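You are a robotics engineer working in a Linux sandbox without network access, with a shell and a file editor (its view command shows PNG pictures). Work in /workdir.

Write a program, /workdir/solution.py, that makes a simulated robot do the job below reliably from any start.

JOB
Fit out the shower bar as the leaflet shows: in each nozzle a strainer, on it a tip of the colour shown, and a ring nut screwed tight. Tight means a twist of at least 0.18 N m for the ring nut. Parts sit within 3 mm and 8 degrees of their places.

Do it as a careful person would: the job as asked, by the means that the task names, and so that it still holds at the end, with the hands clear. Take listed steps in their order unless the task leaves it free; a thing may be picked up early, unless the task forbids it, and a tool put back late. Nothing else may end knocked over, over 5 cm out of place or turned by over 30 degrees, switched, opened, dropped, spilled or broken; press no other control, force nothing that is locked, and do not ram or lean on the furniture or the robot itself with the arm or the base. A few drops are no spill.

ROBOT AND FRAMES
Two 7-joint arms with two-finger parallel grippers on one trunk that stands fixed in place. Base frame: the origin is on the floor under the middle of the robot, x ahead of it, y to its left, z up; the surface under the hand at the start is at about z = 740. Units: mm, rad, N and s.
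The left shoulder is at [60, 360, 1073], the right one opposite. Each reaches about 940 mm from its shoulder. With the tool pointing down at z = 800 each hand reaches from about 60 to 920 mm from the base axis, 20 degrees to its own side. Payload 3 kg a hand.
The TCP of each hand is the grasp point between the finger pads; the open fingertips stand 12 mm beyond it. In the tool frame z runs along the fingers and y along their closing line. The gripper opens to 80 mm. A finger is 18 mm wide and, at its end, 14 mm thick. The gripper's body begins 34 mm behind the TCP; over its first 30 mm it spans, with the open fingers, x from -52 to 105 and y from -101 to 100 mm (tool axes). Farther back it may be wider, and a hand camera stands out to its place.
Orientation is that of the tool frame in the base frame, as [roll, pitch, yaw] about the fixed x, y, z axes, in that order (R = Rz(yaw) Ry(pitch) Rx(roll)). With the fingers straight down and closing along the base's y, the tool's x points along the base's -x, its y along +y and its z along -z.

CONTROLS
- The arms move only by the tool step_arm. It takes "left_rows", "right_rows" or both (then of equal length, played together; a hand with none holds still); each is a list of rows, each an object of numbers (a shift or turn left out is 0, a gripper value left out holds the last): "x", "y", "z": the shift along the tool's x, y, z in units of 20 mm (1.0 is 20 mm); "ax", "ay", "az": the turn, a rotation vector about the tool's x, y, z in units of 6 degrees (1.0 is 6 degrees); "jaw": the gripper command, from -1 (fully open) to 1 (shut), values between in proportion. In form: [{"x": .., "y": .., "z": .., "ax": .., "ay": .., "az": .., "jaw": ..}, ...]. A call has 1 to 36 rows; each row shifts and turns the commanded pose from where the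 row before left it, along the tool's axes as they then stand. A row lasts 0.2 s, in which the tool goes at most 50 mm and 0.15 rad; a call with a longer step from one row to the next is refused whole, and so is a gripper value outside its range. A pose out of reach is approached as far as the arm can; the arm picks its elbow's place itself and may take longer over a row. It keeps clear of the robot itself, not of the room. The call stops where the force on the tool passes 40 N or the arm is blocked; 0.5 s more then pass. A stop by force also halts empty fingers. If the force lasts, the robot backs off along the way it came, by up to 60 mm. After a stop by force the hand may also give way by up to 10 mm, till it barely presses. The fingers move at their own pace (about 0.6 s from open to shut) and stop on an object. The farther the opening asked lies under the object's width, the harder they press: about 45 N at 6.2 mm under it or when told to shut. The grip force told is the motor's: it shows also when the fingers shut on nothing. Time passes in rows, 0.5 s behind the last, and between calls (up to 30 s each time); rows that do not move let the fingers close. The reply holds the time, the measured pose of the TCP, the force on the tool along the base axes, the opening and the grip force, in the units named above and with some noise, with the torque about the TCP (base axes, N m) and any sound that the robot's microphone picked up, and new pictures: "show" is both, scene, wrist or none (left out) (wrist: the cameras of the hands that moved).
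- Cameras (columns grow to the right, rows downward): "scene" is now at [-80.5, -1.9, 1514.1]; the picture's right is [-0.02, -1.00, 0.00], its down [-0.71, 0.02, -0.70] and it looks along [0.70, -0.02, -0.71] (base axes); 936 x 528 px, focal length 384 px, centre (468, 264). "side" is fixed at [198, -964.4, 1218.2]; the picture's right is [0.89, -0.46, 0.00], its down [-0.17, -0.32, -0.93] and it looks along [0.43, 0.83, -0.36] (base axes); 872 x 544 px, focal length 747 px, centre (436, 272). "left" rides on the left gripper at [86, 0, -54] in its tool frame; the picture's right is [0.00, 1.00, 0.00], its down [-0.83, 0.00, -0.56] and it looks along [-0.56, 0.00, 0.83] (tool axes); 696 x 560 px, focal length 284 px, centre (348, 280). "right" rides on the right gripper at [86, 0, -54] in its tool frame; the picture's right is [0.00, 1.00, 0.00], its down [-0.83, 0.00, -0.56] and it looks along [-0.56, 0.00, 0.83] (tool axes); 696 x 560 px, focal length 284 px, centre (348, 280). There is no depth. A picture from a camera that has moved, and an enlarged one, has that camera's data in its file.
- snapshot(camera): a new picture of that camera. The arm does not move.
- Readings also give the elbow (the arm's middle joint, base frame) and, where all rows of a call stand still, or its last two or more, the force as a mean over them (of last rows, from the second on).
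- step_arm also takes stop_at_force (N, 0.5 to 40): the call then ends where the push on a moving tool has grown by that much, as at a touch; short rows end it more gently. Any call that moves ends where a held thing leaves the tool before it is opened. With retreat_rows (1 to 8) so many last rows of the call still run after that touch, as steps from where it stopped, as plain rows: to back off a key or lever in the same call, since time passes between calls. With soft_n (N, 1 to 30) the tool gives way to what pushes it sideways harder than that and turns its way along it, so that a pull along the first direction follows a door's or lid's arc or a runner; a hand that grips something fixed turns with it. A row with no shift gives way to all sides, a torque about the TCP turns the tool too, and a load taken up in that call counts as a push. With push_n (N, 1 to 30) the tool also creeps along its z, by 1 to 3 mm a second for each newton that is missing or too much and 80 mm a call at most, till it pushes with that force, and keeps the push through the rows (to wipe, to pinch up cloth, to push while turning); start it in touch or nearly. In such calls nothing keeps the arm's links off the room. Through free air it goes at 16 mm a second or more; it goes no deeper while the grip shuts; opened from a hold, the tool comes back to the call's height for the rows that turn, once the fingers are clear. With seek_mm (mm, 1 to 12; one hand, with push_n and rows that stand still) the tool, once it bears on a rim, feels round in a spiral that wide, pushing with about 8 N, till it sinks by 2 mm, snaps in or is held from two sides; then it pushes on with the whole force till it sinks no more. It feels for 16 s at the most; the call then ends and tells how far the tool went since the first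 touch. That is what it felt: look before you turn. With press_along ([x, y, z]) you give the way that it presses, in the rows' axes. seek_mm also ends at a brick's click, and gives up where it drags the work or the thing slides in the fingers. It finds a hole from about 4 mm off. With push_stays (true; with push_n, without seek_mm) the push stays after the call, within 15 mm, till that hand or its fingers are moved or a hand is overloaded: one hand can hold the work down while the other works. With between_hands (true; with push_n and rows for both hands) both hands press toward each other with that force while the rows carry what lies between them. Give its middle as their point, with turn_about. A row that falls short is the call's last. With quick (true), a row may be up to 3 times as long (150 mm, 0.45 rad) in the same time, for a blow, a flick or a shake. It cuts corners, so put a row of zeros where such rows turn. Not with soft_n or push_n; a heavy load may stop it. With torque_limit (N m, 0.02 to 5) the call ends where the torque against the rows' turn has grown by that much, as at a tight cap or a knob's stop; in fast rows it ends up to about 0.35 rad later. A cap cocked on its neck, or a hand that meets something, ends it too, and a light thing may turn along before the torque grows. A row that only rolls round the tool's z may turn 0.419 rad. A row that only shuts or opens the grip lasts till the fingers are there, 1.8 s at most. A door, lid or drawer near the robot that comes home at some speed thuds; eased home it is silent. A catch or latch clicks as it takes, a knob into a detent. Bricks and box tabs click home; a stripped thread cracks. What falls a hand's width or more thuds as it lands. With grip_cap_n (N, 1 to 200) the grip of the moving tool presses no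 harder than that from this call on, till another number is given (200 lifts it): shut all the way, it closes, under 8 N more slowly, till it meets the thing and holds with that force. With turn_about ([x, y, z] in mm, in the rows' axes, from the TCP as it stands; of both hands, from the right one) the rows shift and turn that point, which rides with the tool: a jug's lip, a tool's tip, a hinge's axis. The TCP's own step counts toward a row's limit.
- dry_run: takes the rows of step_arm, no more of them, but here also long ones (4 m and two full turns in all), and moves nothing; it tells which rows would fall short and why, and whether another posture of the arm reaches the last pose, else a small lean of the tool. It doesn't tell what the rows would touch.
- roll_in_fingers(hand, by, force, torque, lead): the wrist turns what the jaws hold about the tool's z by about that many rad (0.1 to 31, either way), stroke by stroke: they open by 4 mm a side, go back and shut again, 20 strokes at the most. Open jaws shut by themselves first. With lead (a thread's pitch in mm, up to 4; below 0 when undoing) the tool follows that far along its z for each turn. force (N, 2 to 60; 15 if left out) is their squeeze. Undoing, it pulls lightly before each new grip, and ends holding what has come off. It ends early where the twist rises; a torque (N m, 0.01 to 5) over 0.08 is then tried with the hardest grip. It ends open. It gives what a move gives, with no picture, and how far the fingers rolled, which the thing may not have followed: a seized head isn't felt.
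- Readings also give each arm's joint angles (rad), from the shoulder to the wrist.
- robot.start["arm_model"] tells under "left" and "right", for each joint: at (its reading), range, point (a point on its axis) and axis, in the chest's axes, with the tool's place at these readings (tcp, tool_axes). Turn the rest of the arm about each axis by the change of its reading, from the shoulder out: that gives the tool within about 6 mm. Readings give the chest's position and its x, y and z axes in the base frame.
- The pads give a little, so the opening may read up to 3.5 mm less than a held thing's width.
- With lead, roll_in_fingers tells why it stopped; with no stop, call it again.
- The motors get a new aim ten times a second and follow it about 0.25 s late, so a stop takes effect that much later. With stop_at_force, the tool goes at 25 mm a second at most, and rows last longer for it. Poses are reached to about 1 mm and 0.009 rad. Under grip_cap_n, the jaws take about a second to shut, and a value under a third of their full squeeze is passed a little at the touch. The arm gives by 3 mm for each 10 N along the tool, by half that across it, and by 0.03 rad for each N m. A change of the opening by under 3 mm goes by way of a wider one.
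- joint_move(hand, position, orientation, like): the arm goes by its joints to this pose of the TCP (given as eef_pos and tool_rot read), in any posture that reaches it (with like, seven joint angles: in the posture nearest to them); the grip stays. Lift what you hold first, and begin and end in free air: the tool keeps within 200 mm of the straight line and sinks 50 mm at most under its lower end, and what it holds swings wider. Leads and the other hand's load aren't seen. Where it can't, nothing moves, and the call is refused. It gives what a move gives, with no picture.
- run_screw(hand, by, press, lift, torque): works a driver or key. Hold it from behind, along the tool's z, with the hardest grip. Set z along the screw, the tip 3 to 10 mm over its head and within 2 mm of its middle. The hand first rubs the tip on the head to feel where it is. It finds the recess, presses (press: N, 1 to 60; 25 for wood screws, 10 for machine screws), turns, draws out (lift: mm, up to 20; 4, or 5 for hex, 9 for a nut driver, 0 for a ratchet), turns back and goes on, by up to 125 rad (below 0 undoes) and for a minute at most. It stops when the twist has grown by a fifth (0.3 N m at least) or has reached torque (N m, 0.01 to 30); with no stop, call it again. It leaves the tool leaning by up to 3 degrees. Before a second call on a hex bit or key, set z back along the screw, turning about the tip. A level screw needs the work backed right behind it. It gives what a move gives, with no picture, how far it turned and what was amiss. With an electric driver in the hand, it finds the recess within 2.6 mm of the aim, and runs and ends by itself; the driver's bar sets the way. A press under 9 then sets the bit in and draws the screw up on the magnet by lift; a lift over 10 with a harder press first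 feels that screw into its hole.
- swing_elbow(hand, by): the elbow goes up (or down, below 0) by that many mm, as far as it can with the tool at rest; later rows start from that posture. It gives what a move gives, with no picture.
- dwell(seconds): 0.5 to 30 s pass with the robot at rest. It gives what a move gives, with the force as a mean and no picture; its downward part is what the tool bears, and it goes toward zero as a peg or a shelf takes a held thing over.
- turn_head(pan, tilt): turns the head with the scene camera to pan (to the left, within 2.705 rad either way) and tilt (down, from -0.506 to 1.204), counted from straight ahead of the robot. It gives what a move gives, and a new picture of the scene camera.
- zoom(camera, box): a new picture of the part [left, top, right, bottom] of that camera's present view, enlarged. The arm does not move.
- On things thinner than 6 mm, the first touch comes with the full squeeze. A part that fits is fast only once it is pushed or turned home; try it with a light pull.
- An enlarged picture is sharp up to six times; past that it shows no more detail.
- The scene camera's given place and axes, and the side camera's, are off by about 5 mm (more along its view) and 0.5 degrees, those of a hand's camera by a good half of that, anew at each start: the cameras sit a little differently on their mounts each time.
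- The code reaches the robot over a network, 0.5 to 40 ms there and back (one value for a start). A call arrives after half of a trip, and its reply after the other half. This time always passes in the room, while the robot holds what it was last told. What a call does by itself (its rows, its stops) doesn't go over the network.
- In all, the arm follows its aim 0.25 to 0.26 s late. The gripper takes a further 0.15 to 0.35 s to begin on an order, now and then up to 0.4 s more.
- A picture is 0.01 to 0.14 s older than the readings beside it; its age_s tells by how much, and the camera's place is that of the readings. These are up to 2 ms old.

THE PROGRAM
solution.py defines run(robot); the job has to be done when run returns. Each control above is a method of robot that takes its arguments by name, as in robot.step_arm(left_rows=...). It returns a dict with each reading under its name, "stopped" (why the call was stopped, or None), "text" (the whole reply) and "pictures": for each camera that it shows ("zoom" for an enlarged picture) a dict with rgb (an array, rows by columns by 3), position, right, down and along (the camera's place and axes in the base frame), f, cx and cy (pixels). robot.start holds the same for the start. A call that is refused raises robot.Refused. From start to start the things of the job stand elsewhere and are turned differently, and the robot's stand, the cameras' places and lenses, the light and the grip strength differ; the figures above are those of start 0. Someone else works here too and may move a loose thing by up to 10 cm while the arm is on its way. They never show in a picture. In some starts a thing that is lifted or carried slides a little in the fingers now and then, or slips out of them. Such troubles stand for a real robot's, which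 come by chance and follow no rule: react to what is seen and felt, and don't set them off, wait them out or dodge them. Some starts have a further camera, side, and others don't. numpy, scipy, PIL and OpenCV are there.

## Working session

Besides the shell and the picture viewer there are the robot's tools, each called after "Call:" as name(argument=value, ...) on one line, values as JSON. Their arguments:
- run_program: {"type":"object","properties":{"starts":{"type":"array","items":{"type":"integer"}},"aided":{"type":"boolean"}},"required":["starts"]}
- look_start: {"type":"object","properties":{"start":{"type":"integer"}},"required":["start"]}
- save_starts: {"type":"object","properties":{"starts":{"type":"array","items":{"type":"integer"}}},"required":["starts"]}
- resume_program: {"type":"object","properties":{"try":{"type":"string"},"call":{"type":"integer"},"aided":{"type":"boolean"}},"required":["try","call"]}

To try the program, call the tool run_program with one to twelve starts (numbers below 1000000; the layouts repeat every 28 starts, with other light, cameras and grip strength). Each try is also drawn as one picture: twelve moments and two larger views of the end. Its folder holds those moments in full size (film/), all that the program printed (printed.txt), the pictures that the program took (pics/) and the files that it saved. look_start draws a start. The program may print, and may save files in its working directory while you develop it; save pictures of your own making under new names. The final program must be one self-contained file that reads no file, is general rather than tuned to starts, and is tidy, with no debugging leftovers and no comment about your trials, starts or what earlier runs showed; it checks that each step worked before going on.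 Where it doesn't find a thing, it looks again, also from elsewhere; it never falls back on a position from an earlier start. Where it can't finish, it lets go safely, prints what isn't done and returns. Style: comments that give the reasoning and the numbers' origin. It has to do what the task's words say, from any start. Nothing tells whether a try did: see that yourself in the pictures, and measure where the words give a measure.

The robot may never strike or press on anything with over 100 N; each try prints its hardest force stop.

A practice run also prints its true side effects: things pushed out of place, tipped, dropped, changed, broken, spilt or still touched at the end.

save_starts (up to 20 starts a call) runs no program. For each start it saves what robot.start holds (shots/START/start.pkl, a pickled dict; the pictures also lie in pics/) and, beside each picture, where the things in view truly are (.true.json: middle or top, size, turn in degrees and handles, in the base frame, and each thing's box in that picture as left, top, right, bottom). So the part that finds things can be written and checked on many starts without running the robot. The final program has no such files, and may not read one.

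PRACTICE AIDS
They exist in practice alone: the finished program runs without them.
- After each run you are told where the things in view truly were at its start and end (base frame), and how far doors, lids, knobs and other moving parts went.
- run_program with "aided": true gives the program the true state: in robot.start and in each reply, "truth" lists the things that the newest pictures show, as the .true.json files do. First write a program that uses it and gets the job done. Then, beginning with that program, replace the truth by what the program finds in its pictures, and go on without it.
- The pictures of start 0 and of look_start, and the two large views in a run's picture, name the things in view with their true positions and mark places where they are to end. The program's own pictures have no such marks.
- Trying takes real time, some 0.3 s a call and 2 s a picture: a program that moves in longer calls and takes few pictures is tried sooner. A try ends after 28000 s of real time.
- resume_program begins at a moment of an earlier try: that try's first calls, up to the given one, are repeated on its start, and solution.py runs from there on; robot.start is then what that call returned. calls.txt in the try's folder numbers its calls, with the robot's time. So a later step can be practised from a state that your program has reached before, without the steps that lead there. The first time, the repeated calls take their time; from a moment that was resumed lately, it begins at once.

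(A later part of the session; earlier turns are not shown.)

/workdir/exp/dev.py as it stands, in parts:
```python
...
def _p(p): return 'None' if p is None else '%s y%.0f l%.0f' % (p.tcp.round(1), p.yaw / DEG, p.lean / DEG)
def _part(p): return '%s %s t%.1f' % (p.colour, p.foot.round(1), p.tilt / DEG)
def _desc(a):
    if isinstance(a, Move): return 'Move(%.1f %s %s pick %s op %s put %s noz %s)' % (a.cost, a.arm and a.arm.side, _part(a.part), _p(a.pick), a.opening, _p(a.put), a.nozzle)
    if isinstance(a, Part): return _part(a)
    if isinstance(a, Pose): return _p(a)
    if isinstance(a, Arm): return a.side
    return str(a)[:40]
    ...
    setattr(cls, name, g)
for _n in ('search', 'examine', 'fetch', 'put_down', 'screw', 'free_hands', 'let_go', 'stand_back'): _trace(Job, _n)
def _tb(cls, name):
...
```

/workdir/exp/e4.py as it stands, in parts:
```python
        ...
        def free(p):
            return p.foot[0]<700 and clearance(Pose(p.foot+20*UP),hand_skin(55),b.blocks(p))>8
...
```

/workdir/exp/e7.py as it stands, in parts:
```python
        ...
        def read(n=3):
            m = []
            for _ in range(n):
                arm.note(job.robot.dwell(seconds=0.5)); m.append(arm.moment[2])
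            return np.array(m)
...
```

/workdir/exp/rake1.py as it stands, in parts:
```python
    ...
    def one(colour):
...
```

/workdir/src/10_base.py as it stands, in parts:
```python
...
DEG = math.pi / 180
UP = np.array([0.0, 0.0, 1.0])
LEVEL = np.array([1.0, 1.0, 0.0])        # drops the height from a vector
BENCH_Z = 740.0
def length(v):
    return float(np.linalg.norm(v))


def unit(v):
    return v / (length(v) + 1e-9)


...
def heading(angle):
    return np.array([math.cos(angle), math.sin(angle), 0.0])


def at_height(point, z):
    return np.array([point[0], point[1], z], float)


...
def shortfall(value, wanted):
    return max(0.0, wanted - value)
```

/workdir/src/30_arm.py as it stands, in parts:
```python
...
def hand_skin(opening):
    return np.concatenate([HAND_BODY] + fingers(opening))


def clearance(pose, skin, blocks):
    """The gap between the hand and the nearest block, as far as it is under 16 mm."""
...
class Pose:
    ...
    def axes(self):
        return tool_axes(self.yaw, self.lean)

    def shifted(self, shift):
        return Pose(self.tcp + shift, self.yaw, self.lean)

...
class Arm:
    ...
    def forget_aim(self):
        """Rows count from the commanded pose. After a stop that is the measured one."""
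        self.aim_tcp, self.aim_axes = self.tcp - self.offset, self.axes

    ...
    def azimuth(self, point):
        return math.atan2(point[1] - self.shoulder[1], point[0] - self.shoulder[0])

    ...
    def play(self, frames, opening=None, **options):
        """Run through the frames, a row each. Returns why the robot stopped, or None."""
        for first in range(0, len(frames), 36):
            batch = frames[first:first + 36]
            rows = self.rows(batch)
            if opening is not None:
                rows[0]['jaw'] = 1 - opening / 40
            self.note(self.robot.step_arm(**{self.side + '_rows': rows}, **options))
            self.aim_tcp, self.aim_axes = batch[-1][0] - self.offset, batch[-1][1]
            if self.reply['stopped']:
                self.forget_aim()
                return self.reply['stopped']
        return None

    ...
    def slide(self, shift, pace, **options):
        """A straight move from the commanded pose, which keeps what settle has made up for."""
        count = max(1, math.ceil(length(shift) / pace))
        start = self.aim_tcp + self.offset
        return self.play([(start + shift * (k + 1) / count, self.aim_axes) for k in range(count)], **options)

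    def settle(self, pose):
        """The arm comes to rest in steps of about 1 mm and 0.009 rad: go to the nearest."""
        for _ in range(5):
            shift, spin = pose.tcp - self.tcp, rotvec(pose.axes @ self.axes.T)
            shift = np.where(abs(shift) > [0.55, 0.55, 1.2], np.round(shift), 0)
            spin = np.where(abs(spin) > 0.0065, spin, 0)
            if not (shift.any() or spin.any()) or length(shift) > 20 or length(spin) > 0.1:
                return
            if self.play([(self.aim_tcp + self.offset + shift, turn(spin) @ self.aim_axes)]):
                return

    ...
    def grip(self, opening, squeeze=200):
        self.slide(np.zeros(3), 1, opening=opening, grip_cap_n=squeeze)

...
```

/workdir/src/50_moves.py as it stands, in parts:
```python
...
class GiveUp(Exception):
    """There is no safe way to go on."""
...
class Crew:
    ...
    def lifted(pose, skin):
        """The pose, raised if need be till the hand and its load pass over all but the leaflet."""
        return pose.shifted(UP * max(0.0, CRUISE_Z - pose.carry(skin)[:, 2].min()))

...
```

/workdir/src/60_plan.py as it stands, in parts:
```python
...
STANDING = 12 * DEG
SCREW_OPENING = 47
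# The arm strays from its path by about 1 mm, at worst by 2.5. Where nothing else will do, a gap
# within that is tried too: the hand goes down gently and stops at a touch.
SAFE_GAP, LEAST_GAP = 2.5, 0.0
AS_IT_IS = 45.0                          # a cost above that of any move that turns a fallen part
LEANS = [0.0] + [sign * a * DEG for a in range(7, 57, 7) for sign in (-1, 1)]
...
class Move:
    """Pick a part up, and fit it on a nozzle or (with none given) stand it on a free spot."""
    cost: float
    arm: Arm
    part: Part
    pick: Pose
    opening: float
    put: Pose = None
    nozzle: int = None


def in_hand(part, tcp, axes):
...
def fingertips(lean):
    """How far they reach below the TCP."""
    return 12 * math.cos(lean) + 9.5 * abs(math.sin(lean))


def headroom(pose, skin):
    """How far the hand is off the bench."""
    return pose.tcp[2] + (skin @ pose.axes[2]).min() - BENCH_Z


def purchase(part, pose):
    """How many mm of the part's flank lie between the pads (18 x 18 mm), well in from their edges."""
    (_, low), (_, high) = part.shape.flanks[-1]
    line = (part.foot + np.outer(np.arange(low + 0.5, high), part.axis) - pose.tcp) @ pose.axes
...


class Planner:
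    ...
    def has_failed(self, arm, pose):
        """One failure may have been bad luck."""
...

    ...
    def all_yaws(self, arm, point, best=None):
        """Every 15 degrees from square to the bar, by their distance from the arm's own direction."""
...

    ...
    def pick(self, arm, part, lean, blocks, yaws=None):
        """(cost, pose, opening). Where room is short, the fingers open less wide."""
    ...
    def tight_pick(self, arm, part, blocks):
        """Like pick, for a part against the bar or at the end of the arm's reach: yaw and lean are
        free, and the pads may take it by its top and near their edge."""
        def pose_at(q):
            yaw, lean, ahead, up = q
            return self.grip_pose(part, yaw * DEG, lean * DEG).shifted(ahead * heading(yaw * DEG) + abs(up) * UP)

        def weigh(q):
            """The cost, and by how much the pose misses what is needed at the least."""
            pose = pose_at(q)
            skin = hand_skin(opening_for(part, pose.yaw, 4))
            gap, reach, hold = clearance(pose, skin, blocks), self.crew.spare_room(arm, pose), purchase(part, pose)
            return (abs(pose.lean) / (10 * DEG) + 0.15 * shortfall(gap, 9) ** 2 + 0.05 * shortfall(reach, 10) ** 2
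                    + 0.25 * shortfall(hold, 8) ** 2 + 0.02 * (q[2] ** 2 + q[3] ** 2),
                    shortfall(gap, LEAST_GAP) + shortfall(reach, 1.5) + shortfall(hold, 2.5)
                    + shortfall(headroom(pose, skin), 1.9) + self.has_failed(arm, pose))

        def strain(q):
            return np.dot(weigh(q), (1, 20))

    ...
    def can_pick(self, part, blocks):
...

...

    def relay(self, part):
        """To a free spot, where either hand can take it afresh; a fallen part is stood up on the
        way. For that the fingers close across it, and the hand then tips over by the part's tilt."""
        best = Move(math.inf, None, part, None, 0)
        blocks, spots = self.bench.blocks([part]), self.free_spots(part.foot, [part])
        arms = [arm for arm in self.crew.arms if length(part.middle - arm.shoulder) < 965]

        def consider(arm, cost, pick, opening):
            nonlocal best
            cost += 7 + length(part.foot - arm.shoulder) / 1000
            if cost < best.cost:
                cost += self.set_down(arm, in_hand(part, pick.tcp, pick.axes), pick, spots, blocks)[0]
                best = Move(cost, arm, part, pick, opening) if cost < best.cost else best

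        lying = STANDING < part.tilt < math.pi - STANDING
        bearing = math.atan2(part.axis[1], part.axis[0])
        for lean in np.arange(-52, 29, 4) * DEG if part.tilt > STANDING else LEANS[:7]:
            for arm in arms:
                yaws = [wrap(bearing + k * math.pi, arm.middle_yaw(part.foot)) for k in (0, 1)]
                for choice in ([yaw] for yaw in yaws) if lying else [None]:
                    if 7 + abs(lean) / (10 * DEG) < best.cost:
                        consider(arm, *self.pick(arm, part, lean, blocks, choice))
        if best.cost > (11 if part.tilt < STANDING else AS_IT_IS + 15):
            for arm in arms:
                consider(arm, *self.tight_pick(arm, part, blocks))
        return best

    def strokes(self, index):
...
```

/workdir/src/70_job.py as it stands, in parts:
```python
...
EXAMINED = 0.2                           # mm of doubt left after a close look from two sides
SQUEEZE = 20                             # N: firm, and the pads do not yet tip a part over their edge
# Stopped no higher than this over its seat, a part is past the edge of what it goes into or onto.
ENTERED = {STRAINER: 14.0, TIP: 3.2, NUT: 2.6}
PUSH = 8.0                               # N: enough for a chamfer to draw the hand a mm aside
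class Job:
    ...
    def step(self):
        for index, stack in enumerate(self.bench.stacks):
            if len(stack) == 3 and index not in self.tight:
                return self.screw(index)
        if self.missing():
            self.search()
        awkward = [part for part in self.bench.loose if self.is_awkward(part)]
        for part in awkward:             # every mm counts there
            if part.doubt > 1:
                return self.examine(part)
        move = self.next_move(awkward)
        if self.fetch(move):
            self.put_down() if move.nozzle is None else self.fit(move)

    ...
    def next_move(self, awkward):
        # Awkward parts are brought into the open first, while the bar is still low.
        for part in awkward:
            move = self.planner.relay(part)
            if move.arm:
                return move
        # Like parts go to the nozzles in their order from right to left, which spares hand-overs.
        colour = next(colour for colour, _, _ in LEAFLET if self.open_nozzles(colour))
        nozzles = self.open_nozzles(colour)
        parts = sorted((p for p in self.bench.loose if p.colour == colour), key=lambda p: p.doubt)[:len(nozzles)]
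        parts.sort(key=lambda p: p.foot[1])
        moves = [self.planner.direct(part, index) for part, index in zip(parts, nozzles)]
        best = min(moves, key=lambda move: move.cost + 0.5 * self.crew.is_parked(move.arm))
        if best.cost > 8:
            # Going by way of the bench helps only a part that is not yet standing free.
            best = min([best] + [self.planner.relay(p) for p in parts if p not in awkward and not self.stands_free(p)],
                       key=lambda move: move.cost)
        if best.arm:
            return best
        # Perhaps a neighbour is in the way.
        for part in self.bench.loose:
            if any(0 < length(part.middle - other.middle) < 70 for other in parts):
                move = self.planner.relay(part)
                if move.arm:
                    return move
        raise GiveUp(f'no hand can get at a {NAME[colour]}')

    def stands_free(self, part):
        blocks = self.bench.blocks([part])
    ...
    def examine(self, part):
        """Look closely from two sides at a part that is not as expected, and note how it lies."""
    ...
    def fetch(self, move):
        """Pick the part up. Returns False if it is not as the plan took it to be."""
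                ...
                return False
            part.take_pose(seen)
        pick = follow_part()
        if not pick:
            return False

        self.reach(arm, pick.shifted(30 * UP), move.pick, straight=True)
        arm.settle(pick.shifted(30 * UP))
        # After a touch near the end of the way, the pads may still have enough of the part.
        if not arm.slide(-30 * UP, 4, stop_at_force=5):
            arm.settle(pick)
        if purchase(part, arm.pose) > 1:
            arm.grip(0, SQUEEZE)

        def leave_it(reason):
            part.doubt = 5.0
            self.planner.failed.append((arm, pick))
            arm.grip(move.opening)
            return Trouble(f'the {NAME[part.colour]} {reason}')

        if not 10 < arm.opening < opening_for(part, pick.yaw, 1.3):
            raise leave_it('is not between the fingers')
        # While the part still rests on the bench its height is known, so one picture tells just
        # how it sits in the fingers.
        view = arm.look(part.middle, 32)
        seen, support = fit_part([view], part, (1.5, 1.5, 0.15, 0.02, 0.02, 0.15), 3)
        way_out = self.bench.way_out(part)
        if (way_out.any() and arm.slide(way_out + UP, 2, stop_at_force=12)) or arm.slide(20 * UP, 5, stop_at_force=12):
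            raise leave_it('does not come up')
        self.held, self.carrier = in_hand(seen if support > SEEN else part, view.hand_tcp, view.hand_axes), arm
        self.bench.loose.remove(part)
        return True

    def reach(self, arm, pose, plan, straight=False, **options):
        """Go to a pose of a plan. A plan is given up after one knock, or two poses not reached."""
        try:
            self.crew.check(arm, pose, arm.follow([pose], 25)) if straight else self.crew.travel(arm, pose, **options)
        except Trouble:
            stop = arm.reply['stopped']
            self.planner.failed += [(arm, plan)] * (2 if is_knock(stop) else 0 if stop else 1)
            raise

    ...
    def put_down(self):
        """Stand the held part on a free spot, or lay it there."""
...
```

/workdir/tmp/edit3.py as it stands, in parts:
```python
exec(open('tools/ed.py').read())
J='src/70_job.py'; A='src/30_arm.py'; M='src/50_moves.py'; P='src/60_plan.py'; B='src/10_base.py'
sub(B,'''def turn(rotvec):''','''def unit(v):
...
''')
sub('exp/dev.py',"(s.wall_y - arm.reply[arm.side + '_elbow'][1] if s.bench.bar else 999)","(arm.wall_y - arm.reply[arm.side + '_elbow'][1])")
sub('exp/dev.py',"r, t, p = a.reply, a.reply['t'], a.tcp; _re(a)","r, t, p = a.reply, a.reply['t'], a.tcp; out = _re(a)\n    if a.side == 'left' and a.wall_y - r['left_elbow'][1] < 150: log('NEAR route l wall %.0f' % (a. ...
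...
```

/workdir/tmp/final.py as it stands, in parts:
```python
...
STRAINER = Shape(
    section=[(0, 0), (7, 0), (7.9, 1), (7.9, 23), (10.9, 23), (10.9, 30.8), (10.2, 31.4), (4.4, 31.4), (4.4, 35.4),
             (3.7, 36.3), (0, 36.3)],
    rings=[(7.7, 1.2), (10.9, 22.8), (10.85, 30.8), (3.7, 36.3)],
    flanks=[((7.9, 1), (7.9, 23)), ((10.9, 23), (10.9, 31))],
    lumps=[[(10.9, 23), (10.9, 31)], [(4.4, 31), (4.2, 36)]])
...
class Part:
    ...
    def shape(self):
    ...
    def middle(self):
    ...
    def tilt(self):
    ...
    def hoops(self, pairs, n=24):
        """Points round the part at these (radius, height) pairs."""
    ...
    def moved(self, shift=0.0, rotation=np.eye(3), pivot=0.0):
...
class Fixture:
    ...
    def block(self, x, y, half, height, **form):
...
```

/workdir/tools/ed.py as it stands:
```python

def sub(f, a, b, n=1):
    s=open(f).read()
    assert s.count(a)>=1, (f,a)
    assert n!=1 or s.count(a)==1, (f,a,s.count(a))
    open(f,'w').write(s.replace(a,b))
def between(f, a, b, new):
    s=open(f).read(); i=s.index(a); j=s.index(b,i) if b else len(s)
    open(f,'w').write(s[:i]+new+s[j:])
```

Call:
run_program(starts=[1,2], aided=true)

```text
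start 1: the program crashed; ended at 96 s after 84 calls; force stops 0; side effects: sb tip4 is still touched; picture: runs/040_start1/film.png
truly, at the start (base frame, mm): nozzle strainer middle [718.0, 113.0, 758.0], turned -118.0 degrees; nozzle tip middle [628.0, -276.0, 751.0], turned -133.0 degrees; nozzle strainer middle [607.0, -137.0, 758.0], turned 107.0 degrees; nozzle tip middle [559.0, -74.0, 751.0], turned -8.0 degrees; nozzle strainer middle [646.0, -69.0, 758.0], turned -49.0 degrees; nozzle tip middle [681.0, -159.0, 751.0], turned 88.0 degrees; nozzle strainer middle [787.0, 129.0, 758.0], turned 69.0 degrees; nozzle tip middle [645.0, -576.0, 751.0], turned -178.0 degrees; nozzle strainer middle [706.0, -25.0, 758.0], turned 113.0 degrees; nozzle tip middle [716.0, -393.0, 751.0], turned 121.0 degrees; ring nut middle [601.0, -476.0, 753.0], turned 9.0 degrees; ring nut middle [692.0, -258.0, 753.0], turned 96.0 degrees; ring nut middle [664.0, -470.0, 753.0], turned 56.0 degrees; ring nut middle [508.0, -376.0, 753.0], turned 30.0 degrees; ring nut middle [801.0, -388.0, 753.0], turned 165.0 degrees; strainer holder middle [660.0, 115.0, 747.0], turned -90.0 degrees
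truly, at the end (base frame, mm): nozzle strainer middle [718.0, 113.0, 758.0], turned -118.0 degrees; nozzle tip middle [628.0, -276.0, 751.0], turned -133.0 degrees; nozzle strainer middle [607.0, -137.0, 758.0], turned 107.0 degrees; nozzle tip middle [559.0, -74.0, 751.0], turned -8.0 degrees; nozzle strainer middle [646.0, -69.0, 758.0], turned -49.0 degrees; nozzle tip middle [681.0, -159.0, 751.0], turned 88.0 degrees; nozzle strainer middle [787.0, 129.0, 758.0], turned 69.0 degrees; nozzle tip middle [645.0, -576.0, 751.0], turned -178.0 degrees; nozzle strainer middle [706.0, -25.0, 758.0], turned 113.0 degrees; nozzle tip middle [463.0, 57.0, 786.0], turned 166.0 degrees; ring nut middle [601.0, -476.0, 753.0], turned 9.0 degrees; ring nut middle [692.0, -258.0, 753.0], turned 96.0 degrees; ring nut middle [664.0, -470.0, 753.0], turned 56.0 degrees; ring nut middle [508.0, -376.0, 753.0], turned 30.0 degrees; ring nut middle [801.0, -388.0, 753.0], turned 165.0 degrees; strainer holder middle [660.0, 115.0, 747.0], turned -90.0 degrees
81 the right arm does not reach its pose
87 the right arm does not reach its pose
92 the right arm does not reach its pose
96 the right arm does not reach its pose
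Traceback (most recent call last):
  File "solution.py", line 2188, in run
    try: one(colour)
         ~~~^^^^^^^^
  File "solution.py", line 2178, in one
    job.carry(put.shifted(25 * UP), put)
    ~~~~~~~~~^^^^^^^^^^^^^^^^^^^^^^^^^^^
  File "solution.py", line 1837, in carry
    self.reach(self.carrier, pose, plan, skin=skin)
    ~~~~~~~~~~^^^^^^^^^^^^^^^^^^^^^^^^^^^^^^^^^^^^^
  File "solution.py", line 1829, in reach
    self.crew.check(arm, pose, arm.follow([pose], 25)) if straight else self.crew.travel(arm, pose, **options)
                                                                        ~~~~~~~~~~~~~~~~^^^^^^^^^^^^^^^^^^^^^^
  File "solution.py", line 1049, in travel
    self.route(arm, goal, **options)
    ~~~~~~~~~~^^^^^^^^^^^^^^^^^^^^^^
  File "solution.py", line 2046, in _route2
    try: return _route(s, arm, goal, **k)
                ~~~~~~^^^^^^^^^^^^^^^^^^^
  File "solution.py", line 1091, in route
    self.check(arm, goal, stop)
    ~~~~~~~~~~^^^^^^^^^^^^^^^^^
  File "solution.py", line 1100, in check
    raise Trouble(f'the {arm.side} arm does not reach its pose')
<run_path>.Trouble: the right arm does not reach its pose

During handling of the above exception, another exception occurred:

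Traceback (most recent call last):
  File "solution.py", line 2190, in run
    print(t); job.free_hands()
              ~~~~~~~~~~~~~~^^
  File "solution.py", line 2014, in g
    try: return f(self, *a, **k)
                ~^^^^^^^^^^^^^^^
  File "solution.py", line 1966, in free_hands
    raise GiveUp('a part cannot be put down')
<run_path>.GiveUp: a part cannot be put down

start 2: the program crashed; ended at 466 s after 373 calls; force stops 1, the hardest at 40 N; side effects: none; picture: runs/040_start2/film.png
truly, at the start (base frame, mm): nozzle strainer middle [776.0, 202.0, 758.0], turned -45.0 degrees; nozzle tip middle [540.0, 180.0, 751.0], turned -32.0 degrees; nozzle strainer middle [722.0, 168.0, 758.0], turned 45.0 degrees; nozzle tip middle [565.0, -136.0, 751.0], turned 68.0 degrees; nozzle strainer middle [623.0, 321.0, 758.0], turned 172.0 degrees; nozzle tip middle [663.0, -349.0, 751.0], turned -44.0 degrees; nozzle strainer middle [680.0, -163.0, 758.0], turned -14.0 degrees; nozzle tip middle [617.0, -67.0, 751.0], turned -114.0 degrees; nozzle strainer middle [628.0, 29.0, 758.0], turned -176.0 degrees; nozzle tip middle [747.0, -147.0, 751.0], turned 2.0 degrees; ring nut middle [714.0, -45.0, 753.0], turned 93.0 degrees; ring nut middle [776.0, -345.0, 753.0], turned 164.0 degrees; ring nut middle [577.0, -6.0, 753.0], turned 12.0 degrees; ring nut middle [715.0, -434.0, 753.0], turned 161.0 degrees; ring nut middle [612.0, -209.0, 753.0], turned -108.0 degrees; strainer holder middle [660.0, 165.0, 747.0], turned -90.0 degrees
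truly, at the end (base frame, mm): 
130 red t99 axis [ 0.74 -0.65 -0.15] way [ 0.75 -0.66 -0.  ] lean 0 moved [ 2. -2.  0.] tilt 99 99 ['-0.3:-0.4', '-0.5:1.6', '-0.5:2.7', '-0.5:5.1'] [ 0.  -0.2 -1.1] [ 0.5 -0.4 -0.1] [-0.6 -0.2  0.4]
164 red t100 axis [ 0.77 -0.62 -0.17] way [-0.75  0.66  0.  ] lean 0 moved [-14.  12.   2.] tilt 99 0 ['0.5:0.8', '-0.5:0.3', '-0.6:2.9', '-0.6:5.8'] [-1.  -0.8  4.1] [-1.6 -0.6  2.2] [ 0.3 -0.5 -0.6]
196 red t0 axis [-0.  0.  1.] way [ 0.99  0.11 -0.  ] lean 0 moved [31.  3.  0.] tilt 0 0 ['0.9:0.1', '0.3:2.0', '0.3:2.6', '0.3:5.6'] [-1.6 -0.7  5.3] [-1.6 -1.1  4.1] [-0.4 -0.1  6.6]
228 red t0 axis [-0.  0.  1.] way [ 0.72 -0.69 -0.  ] lean 0 moved [ 21. -21.   0.] tilt 0 0 ['1.0:0.2', '0.1:0.7', '0.1:2.4', '0.1:4.1'] [-0.1  1.9  4.7] [-1.5  1.3  5.2] [0.5 0.4 3.9]
259 red t0 axis [-0.  0.  1.] way [-1.   -0.09  0.  ] lean 0 moved [-30.  -2.   0.] tilt 0 0 ['1.3:-0.8', '0.4:-0.2', '0.1:2.0', '0.1:4.2'] [1.7 0.1 4.6] [ 1.  -0.1  4.6] [ 0.7 -1.6  4.9]
348 black t91 axis [ 0.65  0.76 -0.02] way [0.64 0.77 0.  ] lean 0 moved [15. 22.  0.] tilt 90 90 ['0.4:0.9', '0.1:-0.7', '-0.1:1.4', '-0.1:6.1'] [-0.4 -3.5  4.6] [-2.2 -2.9  6.7] [-0.8 -2.8  7.1]
387 black t90 axis [ 0.65  0.76 -0.  ] way [-0.65 -0.76  0.  ] lean 0 moved [-16. -21.   0.] tilt 90 90 ['1.4:0.0', '0.6:1.5', '0.5:2.5', '0.5:5.3'] [1.9 1.6 5.3] [1.4 2.6 6. ] [2.4 2.2 5.1]
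422 black t90 axis [0.65 0.76 0.01] way [-0.08  1.    0.  ] lean 0 moved [17. 41. -5.] tilt 90 180 ['2.3:-0.2', '1.3:-0.2', '0.5:-0.2', '0.5:3.8'] [-0.7 -3.4 10.2] [-0.2  0.1 11.6] [ 1.  -0.6  8.6]
Traceback (most recent call last):
  File "solution.py", line 2188, in run
    try: one(colour)
         ~~~^^^^^^^^
  File "solution.py", line 2185, in one
    drag(crew.nearest_arm(part.foot), part, [along, -along, unit(along + side), -unit(along + side), side][k])
    ~~~~^^^^^^^^^^^^^^^^^^^^^^^^^^^^^^^^^^^^^^^^^^^^^^^^^^^^^^^^^^^^^^^^^^^^^^^^^^^^^^^^^^^^^^^^^^^^^^^^^^^^^^
  File "solution.py", line 2165, in drag
    after = truth(arm, part)
  File "solution.py", line 2141, in truth
    x = min([t for t in r['truth'] if t['name'] == name], key=lambda t: length(t['centre'] - part.middle))
ValueError: min() iterable argument is empty
```

```bash
cd /workdir && grep -v any_pose runs/040_start1/log.txt | tail -22 | cut -c1-230; echo; grep -v any_pose runs/040_start2/log.txt | grep -B14 -A3 -E "stopped|limit" | cut -c1-260 | tail -60
```

```text
  58.7  route l [731.3 -27.6 881.8] y-110 l-20 err [-0.3 -0.8 -0.6] q [ 0.5  1.1  0.3  0.9 -0.6  1.3 -1.1] elb 24 wall 369
  58.7  cal left [ 0.75 -3.13 -3.45] [ 0.19 -0.3  -0.06] off [-1.31  1.15  0.82] bias [-0.1  -0.47 -0.2 ]
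  58.7  update + green[784. 130.]/4 green[715. 113.]/4 green[704. -24.]/3 green[644. -69.]/3 green[ 606. -136.]/3 red[ 715. -391.]/4 red[ 627. -275.]/3 yellow[ 646. -573.]/3 yellow[558. -75.]/3 blue[ 678. -159.]/3 black[ 803. -387
  58.7  bar Fixture(centre=array([ 769.38, -119.04,  740.  ]), angle=np.float64(0.0057409962933773345)) leaflet Fixture(centre=array([869.38,  -2.  , 740.  ]), angle=np.float64(-0.07853981633974483)) holder Fixture(centre=array([6
  58.7  fetch Move(7.7 right red [ 715.2 -390.6  740. ] t0.0 pick [ 715.2 -390.6  760. ] y0 l0 op 36 put None noz None)
  65.4   route l [530. 418. 980.] y0 l0 err [-1.  -0.3  0.1] q [-0.2 -0.1  0.   2.4  0.   0.8 -0.1] elb -3 wall 204
  68.3   route r [ 715.2 -390.6  864. ] y0 l0 err [-0.1 -0.1 -0.1] q [ 0.2  0.6 -0.3  1.8  0.2  0.8 -0.2] elb 40 wall 900
  69.9   #1 fetch red [ 716.3 -391.9  740. ] t0.0 d [1.82 0.33 0.  ] s 0.61 truth [-0.3 -1.1 -0. ] t0
  74.8   play 1 {'grip_cap_n': 20} [ 716.5 -392.3  759.6] y1 l0 err [ 0.2 -0.4 -0.4] w 15.1 g 19.8 F [0.  0.2 1.7] M [ 0.04 -0.01  0.01] 
  74.8   #2 fetch red [ 716.2 -391.9  740. ] t0.1 d [-0.12 -0.04 -0.01] s 0.49 truth [ 0.8 -1.   0. ] t0
  81.1  route r [520.   60.  784.9] y42 l-56 err [ 14.1 -34.9  86.8] q [ 0.7  1.3 -0.   0.5  0.   2.3 -0. ] elb 1 wall 720
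  81.1  PRINT the right arm does not reach its pose
  81.1  free_hands
  83.1   put_down
  87.0    route r [520.2  60.1 784.5] y45 l0 err [  8.5 -16.4  43.1] q [ 0.7  0.6  0.   2.  -0.   0.6 -0. ] elb -2 wall 778
  87.0   PRINT the right arm does not reach its pose
  89.0   put_down
  91.6    route r [520.2  60.1 784.5] y45 l0 err [ 4.3 -8.1 22.6] q [ 0.7  0.6  0.   1.9 -0.   0.6 -0. ] elb -6 wall 767
  91.6   PRINT the right arm does not reach its pose
  93.6   put_down
  96.5    route r [460.2  60.1 784.5] y45 l0 err [ 2.2 -2.2 10. ] q [ 0.8  0.5  0.   2.1 -0.   0.5  0. ] elb -7 wall 765
  96.5   PRINT the right arm does not reach its pose

  80.4  play 13 {'stop_at_force': 4} [520.2 120.1 759.9] y-28 l-56 err [ 0.2  0.1 -0.1] w 14.6 g 18.6 F [ 0.7  0.5 -0.9] M [-0.05 -0.01  0.  ] 
  80.4  let_go
  82.9  examine red [504.9 128.3 749.1] t56.1
  91.8   route l [513.  124.1 855.2] y-73 l-7 err [ 0.7 -0.9  0.1] q [ 0.1  0.3  0.4  2.3 -0.3  0.7 -0.5] elb 37 wall 307
  97.3   route l [513.  124.1 855.2] y17 l-7 err [ 0.2 -0.7  0.3] q [0.2 0.3 0.2 2.3 0.  0.6 0.7] elb 19 wall 312
  97.3   #3 examine red [510.8 123.3 748.7] t46.6 d [ 5.87 -4.96 -0.37] s 0.17 truth [ 4.  -4.9 -7.3] t99
  97.3  examine red [513.1 122.  750.3] t98.8
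 104.6   route l [521.3 114.8 848.6] y-73 l-7 err [ 0.5  0.4 -0.8] q [ 0.1  0.4  0.4  2.2 -0.4  0.7 -0.5] elb 45 wall 307
 110.0   route l [521.3 114.8 848.6] y17 l-7 err [0.6 0.5 0.4] q [0.2 0.3 0.2 2.3 0.  0.6 0.7] elb 23 wall 314
 110.0   #20 examine red [513.1 121.9 750.4] t98.9 d [ 0.   -0.04  0.07] s 0.56 truth [0.7 0.2 0.4] t99
 114.8  play 6 {} [516.2 120.3 864.4] y-21 l-1 err [0.7 0.3 0.2] w 0.0 g 26.2 F [-0.1 -0.3  0.3] M [-0.03  0.01 -0.02] 
 116.5  play 6 {} [514.4 121.6 802.6] y-28 l0 err [-0.   0.8 -0.5] w 0.0 g 26.2 F [ 1.1  0.1 -0.5] M [0.04 0.   0.02] 
 116.5  route l [514.4 120.8 803.1] y-28 l0 err [-0.   0.8 -0.5] q [ 0.2  0.4  0.2  2.3 -0.2  0.4  0.2] elb 37 wall 316
 118.8  play 5 {'stop_at_force': 4} [514.4 119.7 778.6] y-28 l0 err [-0.  -0.1  0.5] w 0.0 g 26.6 F [ 0.3 -0.1  0.7] M [-0.01 -0.01 -0.01] 
 125.7  play 5 {'stop_at_force': 12} [516.7 119.1 771.9] y-28 l0 err [-5.3  5.8  1.8] w 12.7 g 0.1 F [ 0.  -0.2 -1.1] M [-0.01  0.01  0.01] stopped in row 4 (left hand): the force on the tool passed its limit at 40 N (the rea
 130.5  PRINT red t99 axis [ 0.74 -0.65 -0.15] way [ 0.75 -0.66 -0.  ] lean 0 moved [ 2. -2.  0.] tilt 99 99 ['-0.3:-0.4', '-0.5:1.6', '-0.5:2.7', '-0.5:5.1'] [ 0.  -0.2 -1.1] [ 0.5 -0.4 -0.1] [-0.6 -0.2  0.4]
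 130.5  examine red [515.1 119.9 750.4] t98.9
 137.1   route l [523.3 112.8 848.6] y-73 l-7 err [-0.1 -0.7 -0.5] q [ 0.1  0.4  0.4  2.2 -0.3  0.7 -0.5] elb 44 wall 309
--
 247.7  play 5 {'stop_at_force': 4} [561.4 106.6 779.5] y-27 l0 err [-0.6 -0.5  0.5] w 0.0 g 26.2 F [ 0.1  0.4 -0.2] M [ 0.02 -0.03  0.  ] 
 259.0  PRINT red t0 axis [-0.  0.  1.] way [-1.   -0.09  0.  ] lean 0 moved [-30.  -2.   0.] tilt 0 0 ['1.3:-0.8', '0.4:-0.2', '0.1:2.0', '0.1:4.2'] [1.7 0.1 4.6] [ 1.  -0.1  4.6] [ 0.7 -1.6  4.9]
 259.0  examine red [532.  105.1 739.9] t0.1
 265.8   route l [532.  105.1 850.9] y-73 l-7 err [-0.1 -0.2 -0.3] q [ 0.1  0.4  0.4  2.2 -0.4  0.7 -0.5] elb 47 wall 310
 271.2   route l [532.  105.1 850.9] y17 l-7 err [-0.2 -1.  -0.2] q [0.3 0.4 0.2 2.2 0.  0.7 0.7] elb 21 wall 322
 271.2   #105 examine red [531.7 104.6 739.2] t0.1 d [-0.28 -0.54 -0.69] s 0.68 truth [0.3 0.5 0.8] t0
 271.2  fetch Move(7.7 right black [ 713.3 -435.3  740. ] t0.0 pick [ 713.3 -435.3  762. ] y-0 l0 op 49 put None noz None)
 279.2   route l [530. 466. 980.] y0 l0 err [-0.3  0.3 -0. ] q [-0.1 -0.1 -0.1  2.4 -0.   0.8 -0.2] elb 2 wall 241
 282.0   route r [ 713.3 -435.3  864. ] y-0 l0 err [-0.9  0.3 -0.6] q [ 0.1  0.6 -0.2  1.8  0.2  0.8 -0.2] elb 32 wall 972
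 283.7   #124 fetch black [ 714.3 -434.   740. ] t0.0 d [-0.62  0.65 -0.  ] s 0.57 truth [ 0.7 -0.   0.2] t0
 283.7   #125 fetch black [ 714.3 -434.   765.5] t180.0 d [ 0.06  0.   -0.06] s 0.34 truth [ 0.7 -0.   0.3] t0
 288.5   play 1 {'grip_cap_n': 20} [ 713.9 -433.5  761.7] y-0 l0 err [-0.4  0.5 -0.3] w 35.9 g 20.7 F [-0.4  0.  -0.7] M [0.   0.   0.05] 
 288.5   #126 fetch black [ 713.9 -433.2  740. ] t0.2 d [-0.36  0.8   0.04] s 0.53 truth [1.1 0.2 0.2] t0
 295.7  route r [430.   0. 791.] y44 l-56 err [-0.6 -0.8  0.2] q [ 0.7  1.   0.1  1.4 -0.1  1.8  0. ] elb -14 wall 774
 299.2  play 13 {'stop_at_force': 4} [429.1  -1.2 767.2] y44 l-56 err [-0.9 -1.2  1.2] w 35.9 g 20.8 F [-0.2 -1.   1.1] M [-0.02 -0.01  0.  ] stopped in row 13 (right hand): the force on the tool changed by as much as was asked
 299.2  let_go
 301.6  examine black [416.1 -13.7 755.1] t56.2
 311.9   route r [423.7  -6.3 862.2] y-1 l-7 err [-0.5  0.3 -0.2] q [0.7 0.3 0.1 2.3 0.1 0.7 0.7] elb -2 wall 869
```

```bash
cd /workdir && tail -14 runs/040_start1/calls.txt | cut -c1-300; ls runs/040_start1; grep -v any_pose runs/040_start2/log.txt | tail -12 | cut -c1-260
```

```text
71 69.9 s zoom
72 71.1 s step_arm
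73 73.3 s step_arm
74 74.8 s step_arm
75 74.8 s zoom
76 76.2 s step_arm
77 79.6 s step_arm
78 81.1 s step_arm
79 83.1 s dwell
80 87.0 s step_arm
81 89.0 s dwell
82 91.6 s step_arm
83 93.6 s dwell
84 96.5 s step_arm
calls.txt
f001.jpg
f002.jpg
film
film.png
log.txt
pics
printed.txt
solution.py
 409.5  route r [431.3   6.2 817.3] y44 l0 err [-0.2 -1.1  0.3] q [ 0.6  0.4  0.2  2.3 -0.2  0.4  0.1] elb -24 wall 859
 411.8  play 5 {'stop_at_force': 4} [431.9   7.1 792.9] y45 l0 err [ 0.6 -0.1  0.6] w 0.0 g 26.7 F [-0.8 -0.2  0.6] M [ 0.04 -0.02 -0.01] 
 422.4  PRINT black t90 axis [0.65 0.76 0.01] way [-0.08  1.    0.  ] lean 0 moved [17. 41. -5.] tilt 90 180 ['2.3:-0.2', '1.3:-0.2', '0.5:-0.2', '0.5:3.8'] [-0.7 -3.4 10.2] [-0.2  0.1 11.6] [ 1.  -0.6  8.6]
 422.4  examine black [438.4  35.3 752.8] t89.7
 429.3   route r [ 530. -480.  980.] y0 l0 err [-0.9  0.4 -0.2] q [ 0.  -0.1 -0.3  2.4 -0.   0.8 -0.2] elb -4 wall 995
 435.6   route l [446.7  45.1 852.8] y-84 l-7 err [-1.2  0.6  1.5] q [ 0.4  0.3  0.3  2.3 -0.3  0.6 -0.6] elb 28 wall 342
 441.1   route l [446.7  45.1 852.8] y6 l-7 err [ 0.3  0.  -1.2] q [0.5 0.3 0.2 2.3 0.1 0.6 0.7] elb 11 wall 349
 441.1   #167 examine black [437.8  35.  747.7] t92.5 d [-0.62 -0.26 -5.08] s 0.13 truth [0.4 0.7 5.9] t180
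 445.9  play 8 {} [453.7  37.5 864.7] y-39 l0 err [-0.2  0.3  0.7] w 0.0 g 26.3 F [-1.1  0.3  0.1] M [-0.03  0.01  0.01] 
 447.2  play 4 {} [452.3  37.1 807.8] y-39 l0 err [-1.6 -0.1  0.1] w 0.0 g 26.8 F [ 0.  -0.2 -0.4] M [ 0.   -0.01 -0.04] 
 447.2  route l [453.9  37.2 807.7] y-39 l0 err [-1.6 -0.1  0.1] q [ 0.5  0.4  0.2  2.4 -0.2  0.4  0.1] elb 28 wall 356
 452.4  play 5 {'stop_at_force': 4} [454.5  37.7 783.4] y-39 l0 err [ 0.6 -0.5  0.7] w 0.0 g 26.3 F [ 0.3  0.5 -0.3] M [0.01 0.   0.  ] 
```

View /workdir/runs/040_start2/film.png

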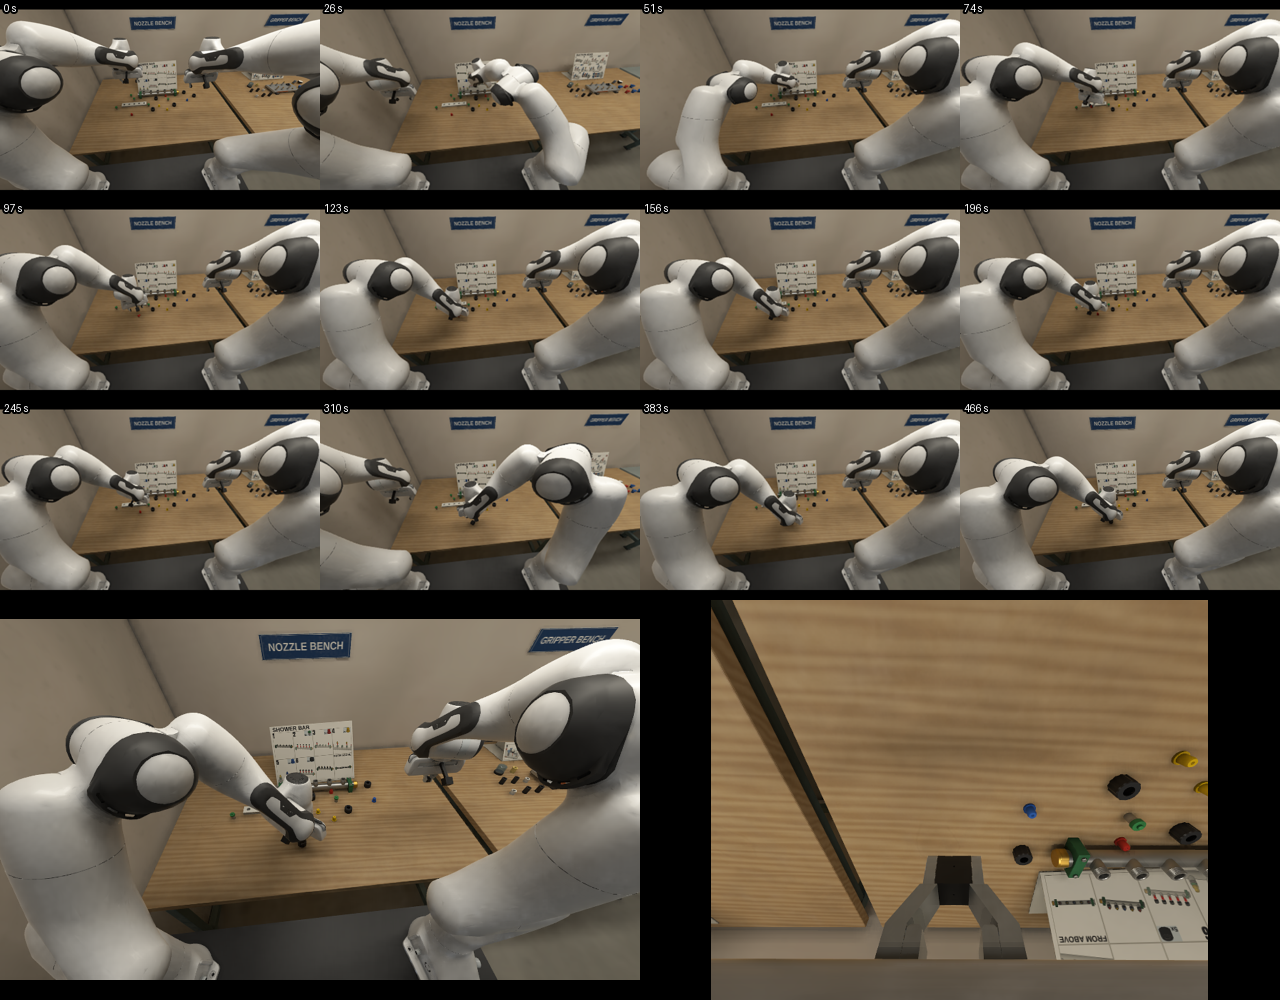

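```bash
cd /workdir && python3 - <<'EOF'
exec(open('tools/ed.py').read())
f='src/30_arm.py'
sub(f,'''        """Rows count from the commanded pose. After a stop that is the measured one."""''',
'''        """Rows count from the commanded pose. After a stop or a row that fell short, that is the measured one."""''')
sub(f,'''            if self.reply['stopped']:
                self.forget_aim()
                return self.reply['stopped']
''','''            if self.reply['stopped'] or length(self.tcp - batch[-1][0]) > 10:
                self.forget_aim()
            if self.reply['stopped']:
                return self.reply['stopped']
''')
sub(f,'''    def settle(self, pose):''','''    def feel_down(self, depth, step):
        """Sink step by step; returns whether a touch ended it. A slanting touch pushes mostly sideways,
        which wedges the hand without stopping it, so the whole force is read after each step."""
        count = math.ceil(depth / step)
        return any(self.slide(-depth / count * UP, 4, stop_at_force=5) or length(self.force) > 3 for _ in range(count))

    def ease_off(self):
        """Rise till the hand no longer presses on anything."""
        for _ in range(8):
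            if length(self.force) > 2:
                self.slide(1.5 * UP, 1.5)

    def settle(self, pose):''')

f='src/60_plan.py'
sub(f,'''# The arm strays from its path by about 1 mm, at worst by 2.5. Where nothing else will do, a gap
# within that is tried too: the hand goes down gently and stops at a touch.
SAFE_GAP, LEAST_GAP = 2.5, 0.0
''','''# The arm strays from its path by about 1 mm, at worst by 2.5. Where nothing else will do, a gap
# within that is tried too: the hand then feels its way down and stops at a touch.
SAFE_GAP = 2.5
''')
sub(f,'''    """Pick a part up, and fit it on a nozzle or (with none given) stand it on a free spot."""''',
'''    """Pick a part up, and fit it on a nozzle or (with none given) stand it on a free spot; or else
    drag it along the bench by the given shift."""''')
sub(f,'''    nozzle: int = None
''','''    nozzle: int = None
    drag: np.ndarray = None
''')
sub(f,'''        free, and the pads may take it by its top and near their edge."""''','''        free, and the pads may take it by its top and near their edge. Taken askew, neither across
        nor end to end, a lying part is apt to be squeezed out."""''')
between(f,'            return (abs(pose.lean) / (10 * DEG) + 0.15 * shortfall(gap, 9) ** 2 + 0.05','        def strain(q)','''            endwise = (part.axis @ pose.axes[:, 1]) ** 2
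            return (abs(pose.lean) / (10 * DEG) + 0.15 * shortfall(gap, 9) ** 2 + 2 * shortfall(gap, SAFE_GAP) ** 2
                    + 0.05 * shortfall(reach, 10) ** 2 + 0.25 * shortfall(hold, 8) ** 2
                    + 60 * endwise * (1 - endwise) + 0.02 * (q[2] ** 2 + q[3] ** 2),
                    shortfall(gap, 0) + shortfall(reach, 1.5) + shortfall(hold, 2.5)
                    + shortfall(headroom(pose, skin), 1.9) + self.has_failed(arm, pose))

''')
sub(f,'''    def relay(self, part):
        """To a free spot, where either hand can take it afresh; a fallen part is stood up on the
        way. For that the fingers close across it, and the hand then tips over by the part's tilt."""''','''    def relay(self, part, anyhow=False):
        """To a free spot, where either hand can take it afresh; a fallen part is stood up on the
        way. For that the fingers close across it, and the hand then tips over by the part's tilt.
        Unless told `anyhow`, a part that has no plain grip at all is left alone."""''')
sub(f,'''        if best.cost > (11 if part.tilt < STANDING else AS_IT_IS + 15):
            for arm in arms:
                consider(arm, *self.tight_pick(arm, part, blocks))
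        return best
''','''        if (best.arm or anyhow) and best.cost > (11 if part.tilt < STANDING else AS_IT_IS + 15):
            for arm in arms:
                consider(arm, *self.tight_pick(arm, part, blocks))
        return best

    def drag(self, part):
        """Along the bench, under the shut fingertips, to where it can be gripped. Only a tip or a
        nut that stands can be moved so: a strainer would topple, and a lying part rear up and jam."""
        best = Move(math.inf, None, part, None, 0)
        if part.shape is STRAINER or math.sin(part.tilt) > 0.1 or abs(part.lowest - BENCH_Z) > 3:
            return best
        blocks, body = self.bench.blocks([part]), part.hoops(part.shape.section)
        top = at_height(part.middle, BENCH_Z + part.shape.height + fingertips(0))

        def room(shift):
            return np.array([block.clearance(body + shift) for block in blocks])

        ways = [heading(a * DEG) * far for a in range(0, 360, 20) for far in (30, 60)]
        # It may not come any closer to what it is close to already.
        least = np.minimum(room(0), 2) - 0.3
        ways = [way for way in ways if all((room(s * way) > least).all() for s in np.linspace(0.1, 1, 7))]
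        for way in sorted(ways, key=lambda way: 0.3 * length(way) - room(way).min())[:8]:
            # The fingertips' end, 18 mm wide, has to cover the part's middle.
            for arm, lead, yaw in ((arm, lead, yaw) for arm in self.crew.arms for lead in (0, 7)
                                   for yaw in self.all_yaws(arm, top)):
                pose = Pose(top + lead * unit(way), yaw)
                cost = 0.1 * lead + abs(yaw - arm.azimuth(top))
                for s in np.linspace(0, 1, 5):
                    cost += self.cost(arm, pose.shifted(s * way), 0, blocks) if cost < best.cost else 0
                best = Move(cost, arm, part, pose, 0, drag=way) if cost < best.cost else best
            if best.arm and self.can_pick(part.moved(way), blocks):
                break
            best = Move(math.inf, None, part, None, 0)
        return best

    def into_the_open(self, part):
        """The least risky move that frees the part, or takes a neighbour out of its way."""
        near = [part] + [p for p in self.bench.loose if 0 < length(p.middle - part.middle) < 60]
        moves = (plan(p) for plan in (self.relay, self.drag, partial(self.relay, anyhow=True)) for p in near)
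        return next((move for move in moves if move.arm), None)
''')

f='src/70_job.py'
sub(f,'''        if self.fetch(move):
            self.put_down() if''','''        if move.drag is not None:
            self.drag(move)
        elif self.fetch(move):
            self.put_down() if''')
sub(f,'''            move = self.planner.relay(part)
            if move.arm:
                return move
        # Like parts''','''            if move := self.planner.into_the_open(part):
                return move
        # Like parts''')
between(f,'        if best.cost > 8:\n','        raise GiveUp(f\'no hand can get at','''        # Going by way of the bench helps only a part that is not yet standing free.
        hemmed_in = [p for p in parts if p not in awkward and not self.stands_free(p)] if best.cost > 8 else []
        best = min([best] + [self.planner.relay(part) for part in hemmed_in], key=lambda move: move.cost)
        if best.arm:
            return best
        for part in hemmed_in:
            if move := self.planner.into_the_open(part):
                return move
''')
between(f,'        # After a touch near the end of the way','        def leave_it','''        tight = clearance(pick, skin, self.bench.blocks([part])) < 5 or purchase(part, pick) < 6
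        # After a touch near the end of the way, the pads may still have enough of the part.
        if not arm.feel_down(30, 2 if tight else 30):
            arm.settle(pick)
        arm.ease_off()
        if purchase(part, arm.pose) > 1:
            for squeeze in (GENTLE, SQUEEZE) if tight else (SQUEEZE,):
                arm.grip(0, squeeze)

''')
sub(f,'''            raise leave_it('does not come up')
''','''            raise leave_it('does not come up')
        if arm.opening < 10:
            raise leave_it('has slipped out')
''')
sub(f,'''    def reach(self, arm, pose, plan, straight''','''    def drag(self, move):
        """Press on the part's top with 3 to 6 N, draw it along, and see where it has got to."""
        arm, part = move.arm, move.part
        if part.doubt <= 1:
            self.last_at, part.doubt = part.foot, 5.0
            self.reach(arm, self.crew.lifted(move.pick, hand_skin(80)), move.pick, opening=0)
            arm.grip(0, SQUEEZE)
            self.planner.failed.append((arm, move.pick))
            self.reach(arm, move.pick.shifted(20 * UP), move.pick, straight=True)
            arm.settle(move.pick.shifted(20 * UP))
            if not arm.feel_down(16, 4) and arm.feel_down(8, 1):
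                arm.slide(move.drag, 2, stop_at_force=8)
                part.foot = part.foot + (arm.tcp - move.pick.tcp) * LEVEL
            arm.slide(30 * UP, 5)
        self.examine(part)

    def reach(self, arm, pose, plan, straight''')
sub(f,'''SQUEEZE = 20                             # N: firm, and the pads do not yet tip a part over their edge
''','''SQUEEZE = 20                             # N: firm, and the pads do not yet tip a part over their edge
GENTLE = 6                               # N: a part that is squeezed out of a poor grip does not shoot away
''')
f='exp/dev.py'
sub(f,"'examine', 'fetch',","'examine', 'drag', 'fetch',")
sub(f,"put %s noz %s)' % (a.cost, a.arm and a.arm.side, _part(a.part), _p(a.pick), a.opening, _p(a.put), a.nozzle)","put %s noz %s drag %s)' % (a.cost, a.arm and a.arm.side, _part(a.part), _p(a.pick), a.opening, _p(a.put), a.nozzle, a.drag)")
EOF
sed -n '/def next_move/,/def stands_free/p' src/70_job.py; awk 'length>120' src/*.py; cat tmp/t8.py
```

```text
    def next_move(self, awkward):
        # Awkward parts are brought into the open first, while the bar is still low.
        for part in awkward:
            if move := self.planner.into_the_open(part):
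                return move
        # Like parts go to the nozzles in their order from right to left, which spares hand-overs.
        colour = next(colour for colour, _, _ in LEAFLET if self.open_nozzles(colour))
        nozzles = self.open_nozzles(colour)
        parts = sorted((p for p in self.bench.loose if p.colour == colour), key=lambda p: p.doubt)[:len(nozzles)]
        parts.sort(key=lambda p: p.foot[1])
        moves = [self.planner.direct(part, index) for part, index in zip(parts, nozzles)]
        best = min(moves, key=lambda move: move.cost + 0.5 * self.crew.is_parked(move.arm))
        # Going by way of the bench helps only a part that is not yet standing free.
        hemmed_in = [p for p in parts if p not in awkward and not self.stands_free(p)] if best.cost > 8 else []
        best = min([best] + [self.planner.relay(part) for part in hemmed_in], key=lambda move: move.cost)
        if best.arm:
            return best
        for part in hemmed_in:
            if move := self.planner.into_the_open(part):
                return move
        raise GiveUp(f'no hand can get at a {NAME[colour]}')

    def stands_free(self, part):
exec(open('/workdir/tools/lib.py').read())
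import time
class R: pass
def _p(p): return 'None' if p is None else 'y%.0f l%.0f' % (p.yaw / DEG, p.lean / DEG)
print(abs(tool_axes(.7,.3)-turn(.7*UP)@turn([0,-.3,0])@np.diag([-1.,1,-1])).max())
for s in map(int,sys.argv[1:]):
    r=R();r.start=pickle.load(open(f'shots/{s}/start.pkl','rb'))
    j=Job(r);c=j.crew
    for a in c.arms: a.wood=wood_tint(a.view(r.start['pictures'][a.side],80))
    views=[a.view(r.start['pictures'][a.side],80) for a in c.arms]
    b=c.bench;b.find_bar(views);b.find_leaflet_and_holder(views)
    b.bar=Fixture(np.array([b.holder.centre[0]//50*50+120,round((b.bar.centre[1]-30)/50)*50+30,740.]),0.)
    for a in c.arms: a.wall_y=b.bar.centre[1]+WALL_Y
    T={}
    for cam in('scene','left','right','side'):
        if os.path.exists(f'shots/{s}/pics/000_{cam}.true.json'):
            for t_ in json.load(open(f'shots/{s}/pics/000_{cam}.true.json'))['things']:T[(t_['name'],*t_['centre'])]=t_
    tips=['red','red','yellow','yellow','blue']
    for t_ in T.values():
        col={'nozzle strainer':'green','ring nut':'black'}.get(t_['name']) or (tips.pop(0) if t_['name']=='nozzle tip' else None)
        if col: b.loose.append(Part(col,at_height(t_['centre'],740),UP))
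    print('start',s,len(b.loose),end=': ');t0=time.time()
    if j.missing(): print('missing');continue
    out=[]
    for k in range(40):
        if not any(j.open_nozzles(col) for col in SHAPE):break
        try:m=j.next_move([p for p in b.loose if j.is_awkward(p)])
        except GiveUp as e: out.append('GIVEUP %s %s'%(e,[p.foot for p in b.loose]));break
        b.loose.remove(m.part)
        if m.nozzle is None:
            held=in_hand(m.part,m.pick.tcp,m.pick.axes);put=j.planner.set_down(m.arm,held,m.pick,j.planner.free_spots(m.part.foot),b.blocks())[1]
            b.loose.append(Part(m.part.colour,at_height(put.carry(held.foot),740),UP))
            out.append('R%s%s(%s %.0f)'%(m.part.colour[:3],m.part.foot[:2],_p(m.pick),m.cost))
        else:
            b.stacks[m.nozzle].append(Part(m.part.colour,b.nozzle(m.nozzle).foot+SEAT[m.part.shape]*UP,UP))
            out.append('%s%d%s'%(m.arm.side[0],m.nozzle,'' if m.cost<2.5 else '(%s>%s %.0f)'%(_p(m.pick),_p(m.put),m.cost)))
            if m.part.shape is NUT:
                b.stacks[m.nozzle][2].foot[2]-=4
                a,p,st=j.planner.strokes(m.nozzle)
                if st<4.8:out.append('S%s%.0f/%.0f'%(a.side[0],p.lean/DEG,st/DEG))
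    print(*out,'%.0fs'%(time.time()-t0),flush=True)
```

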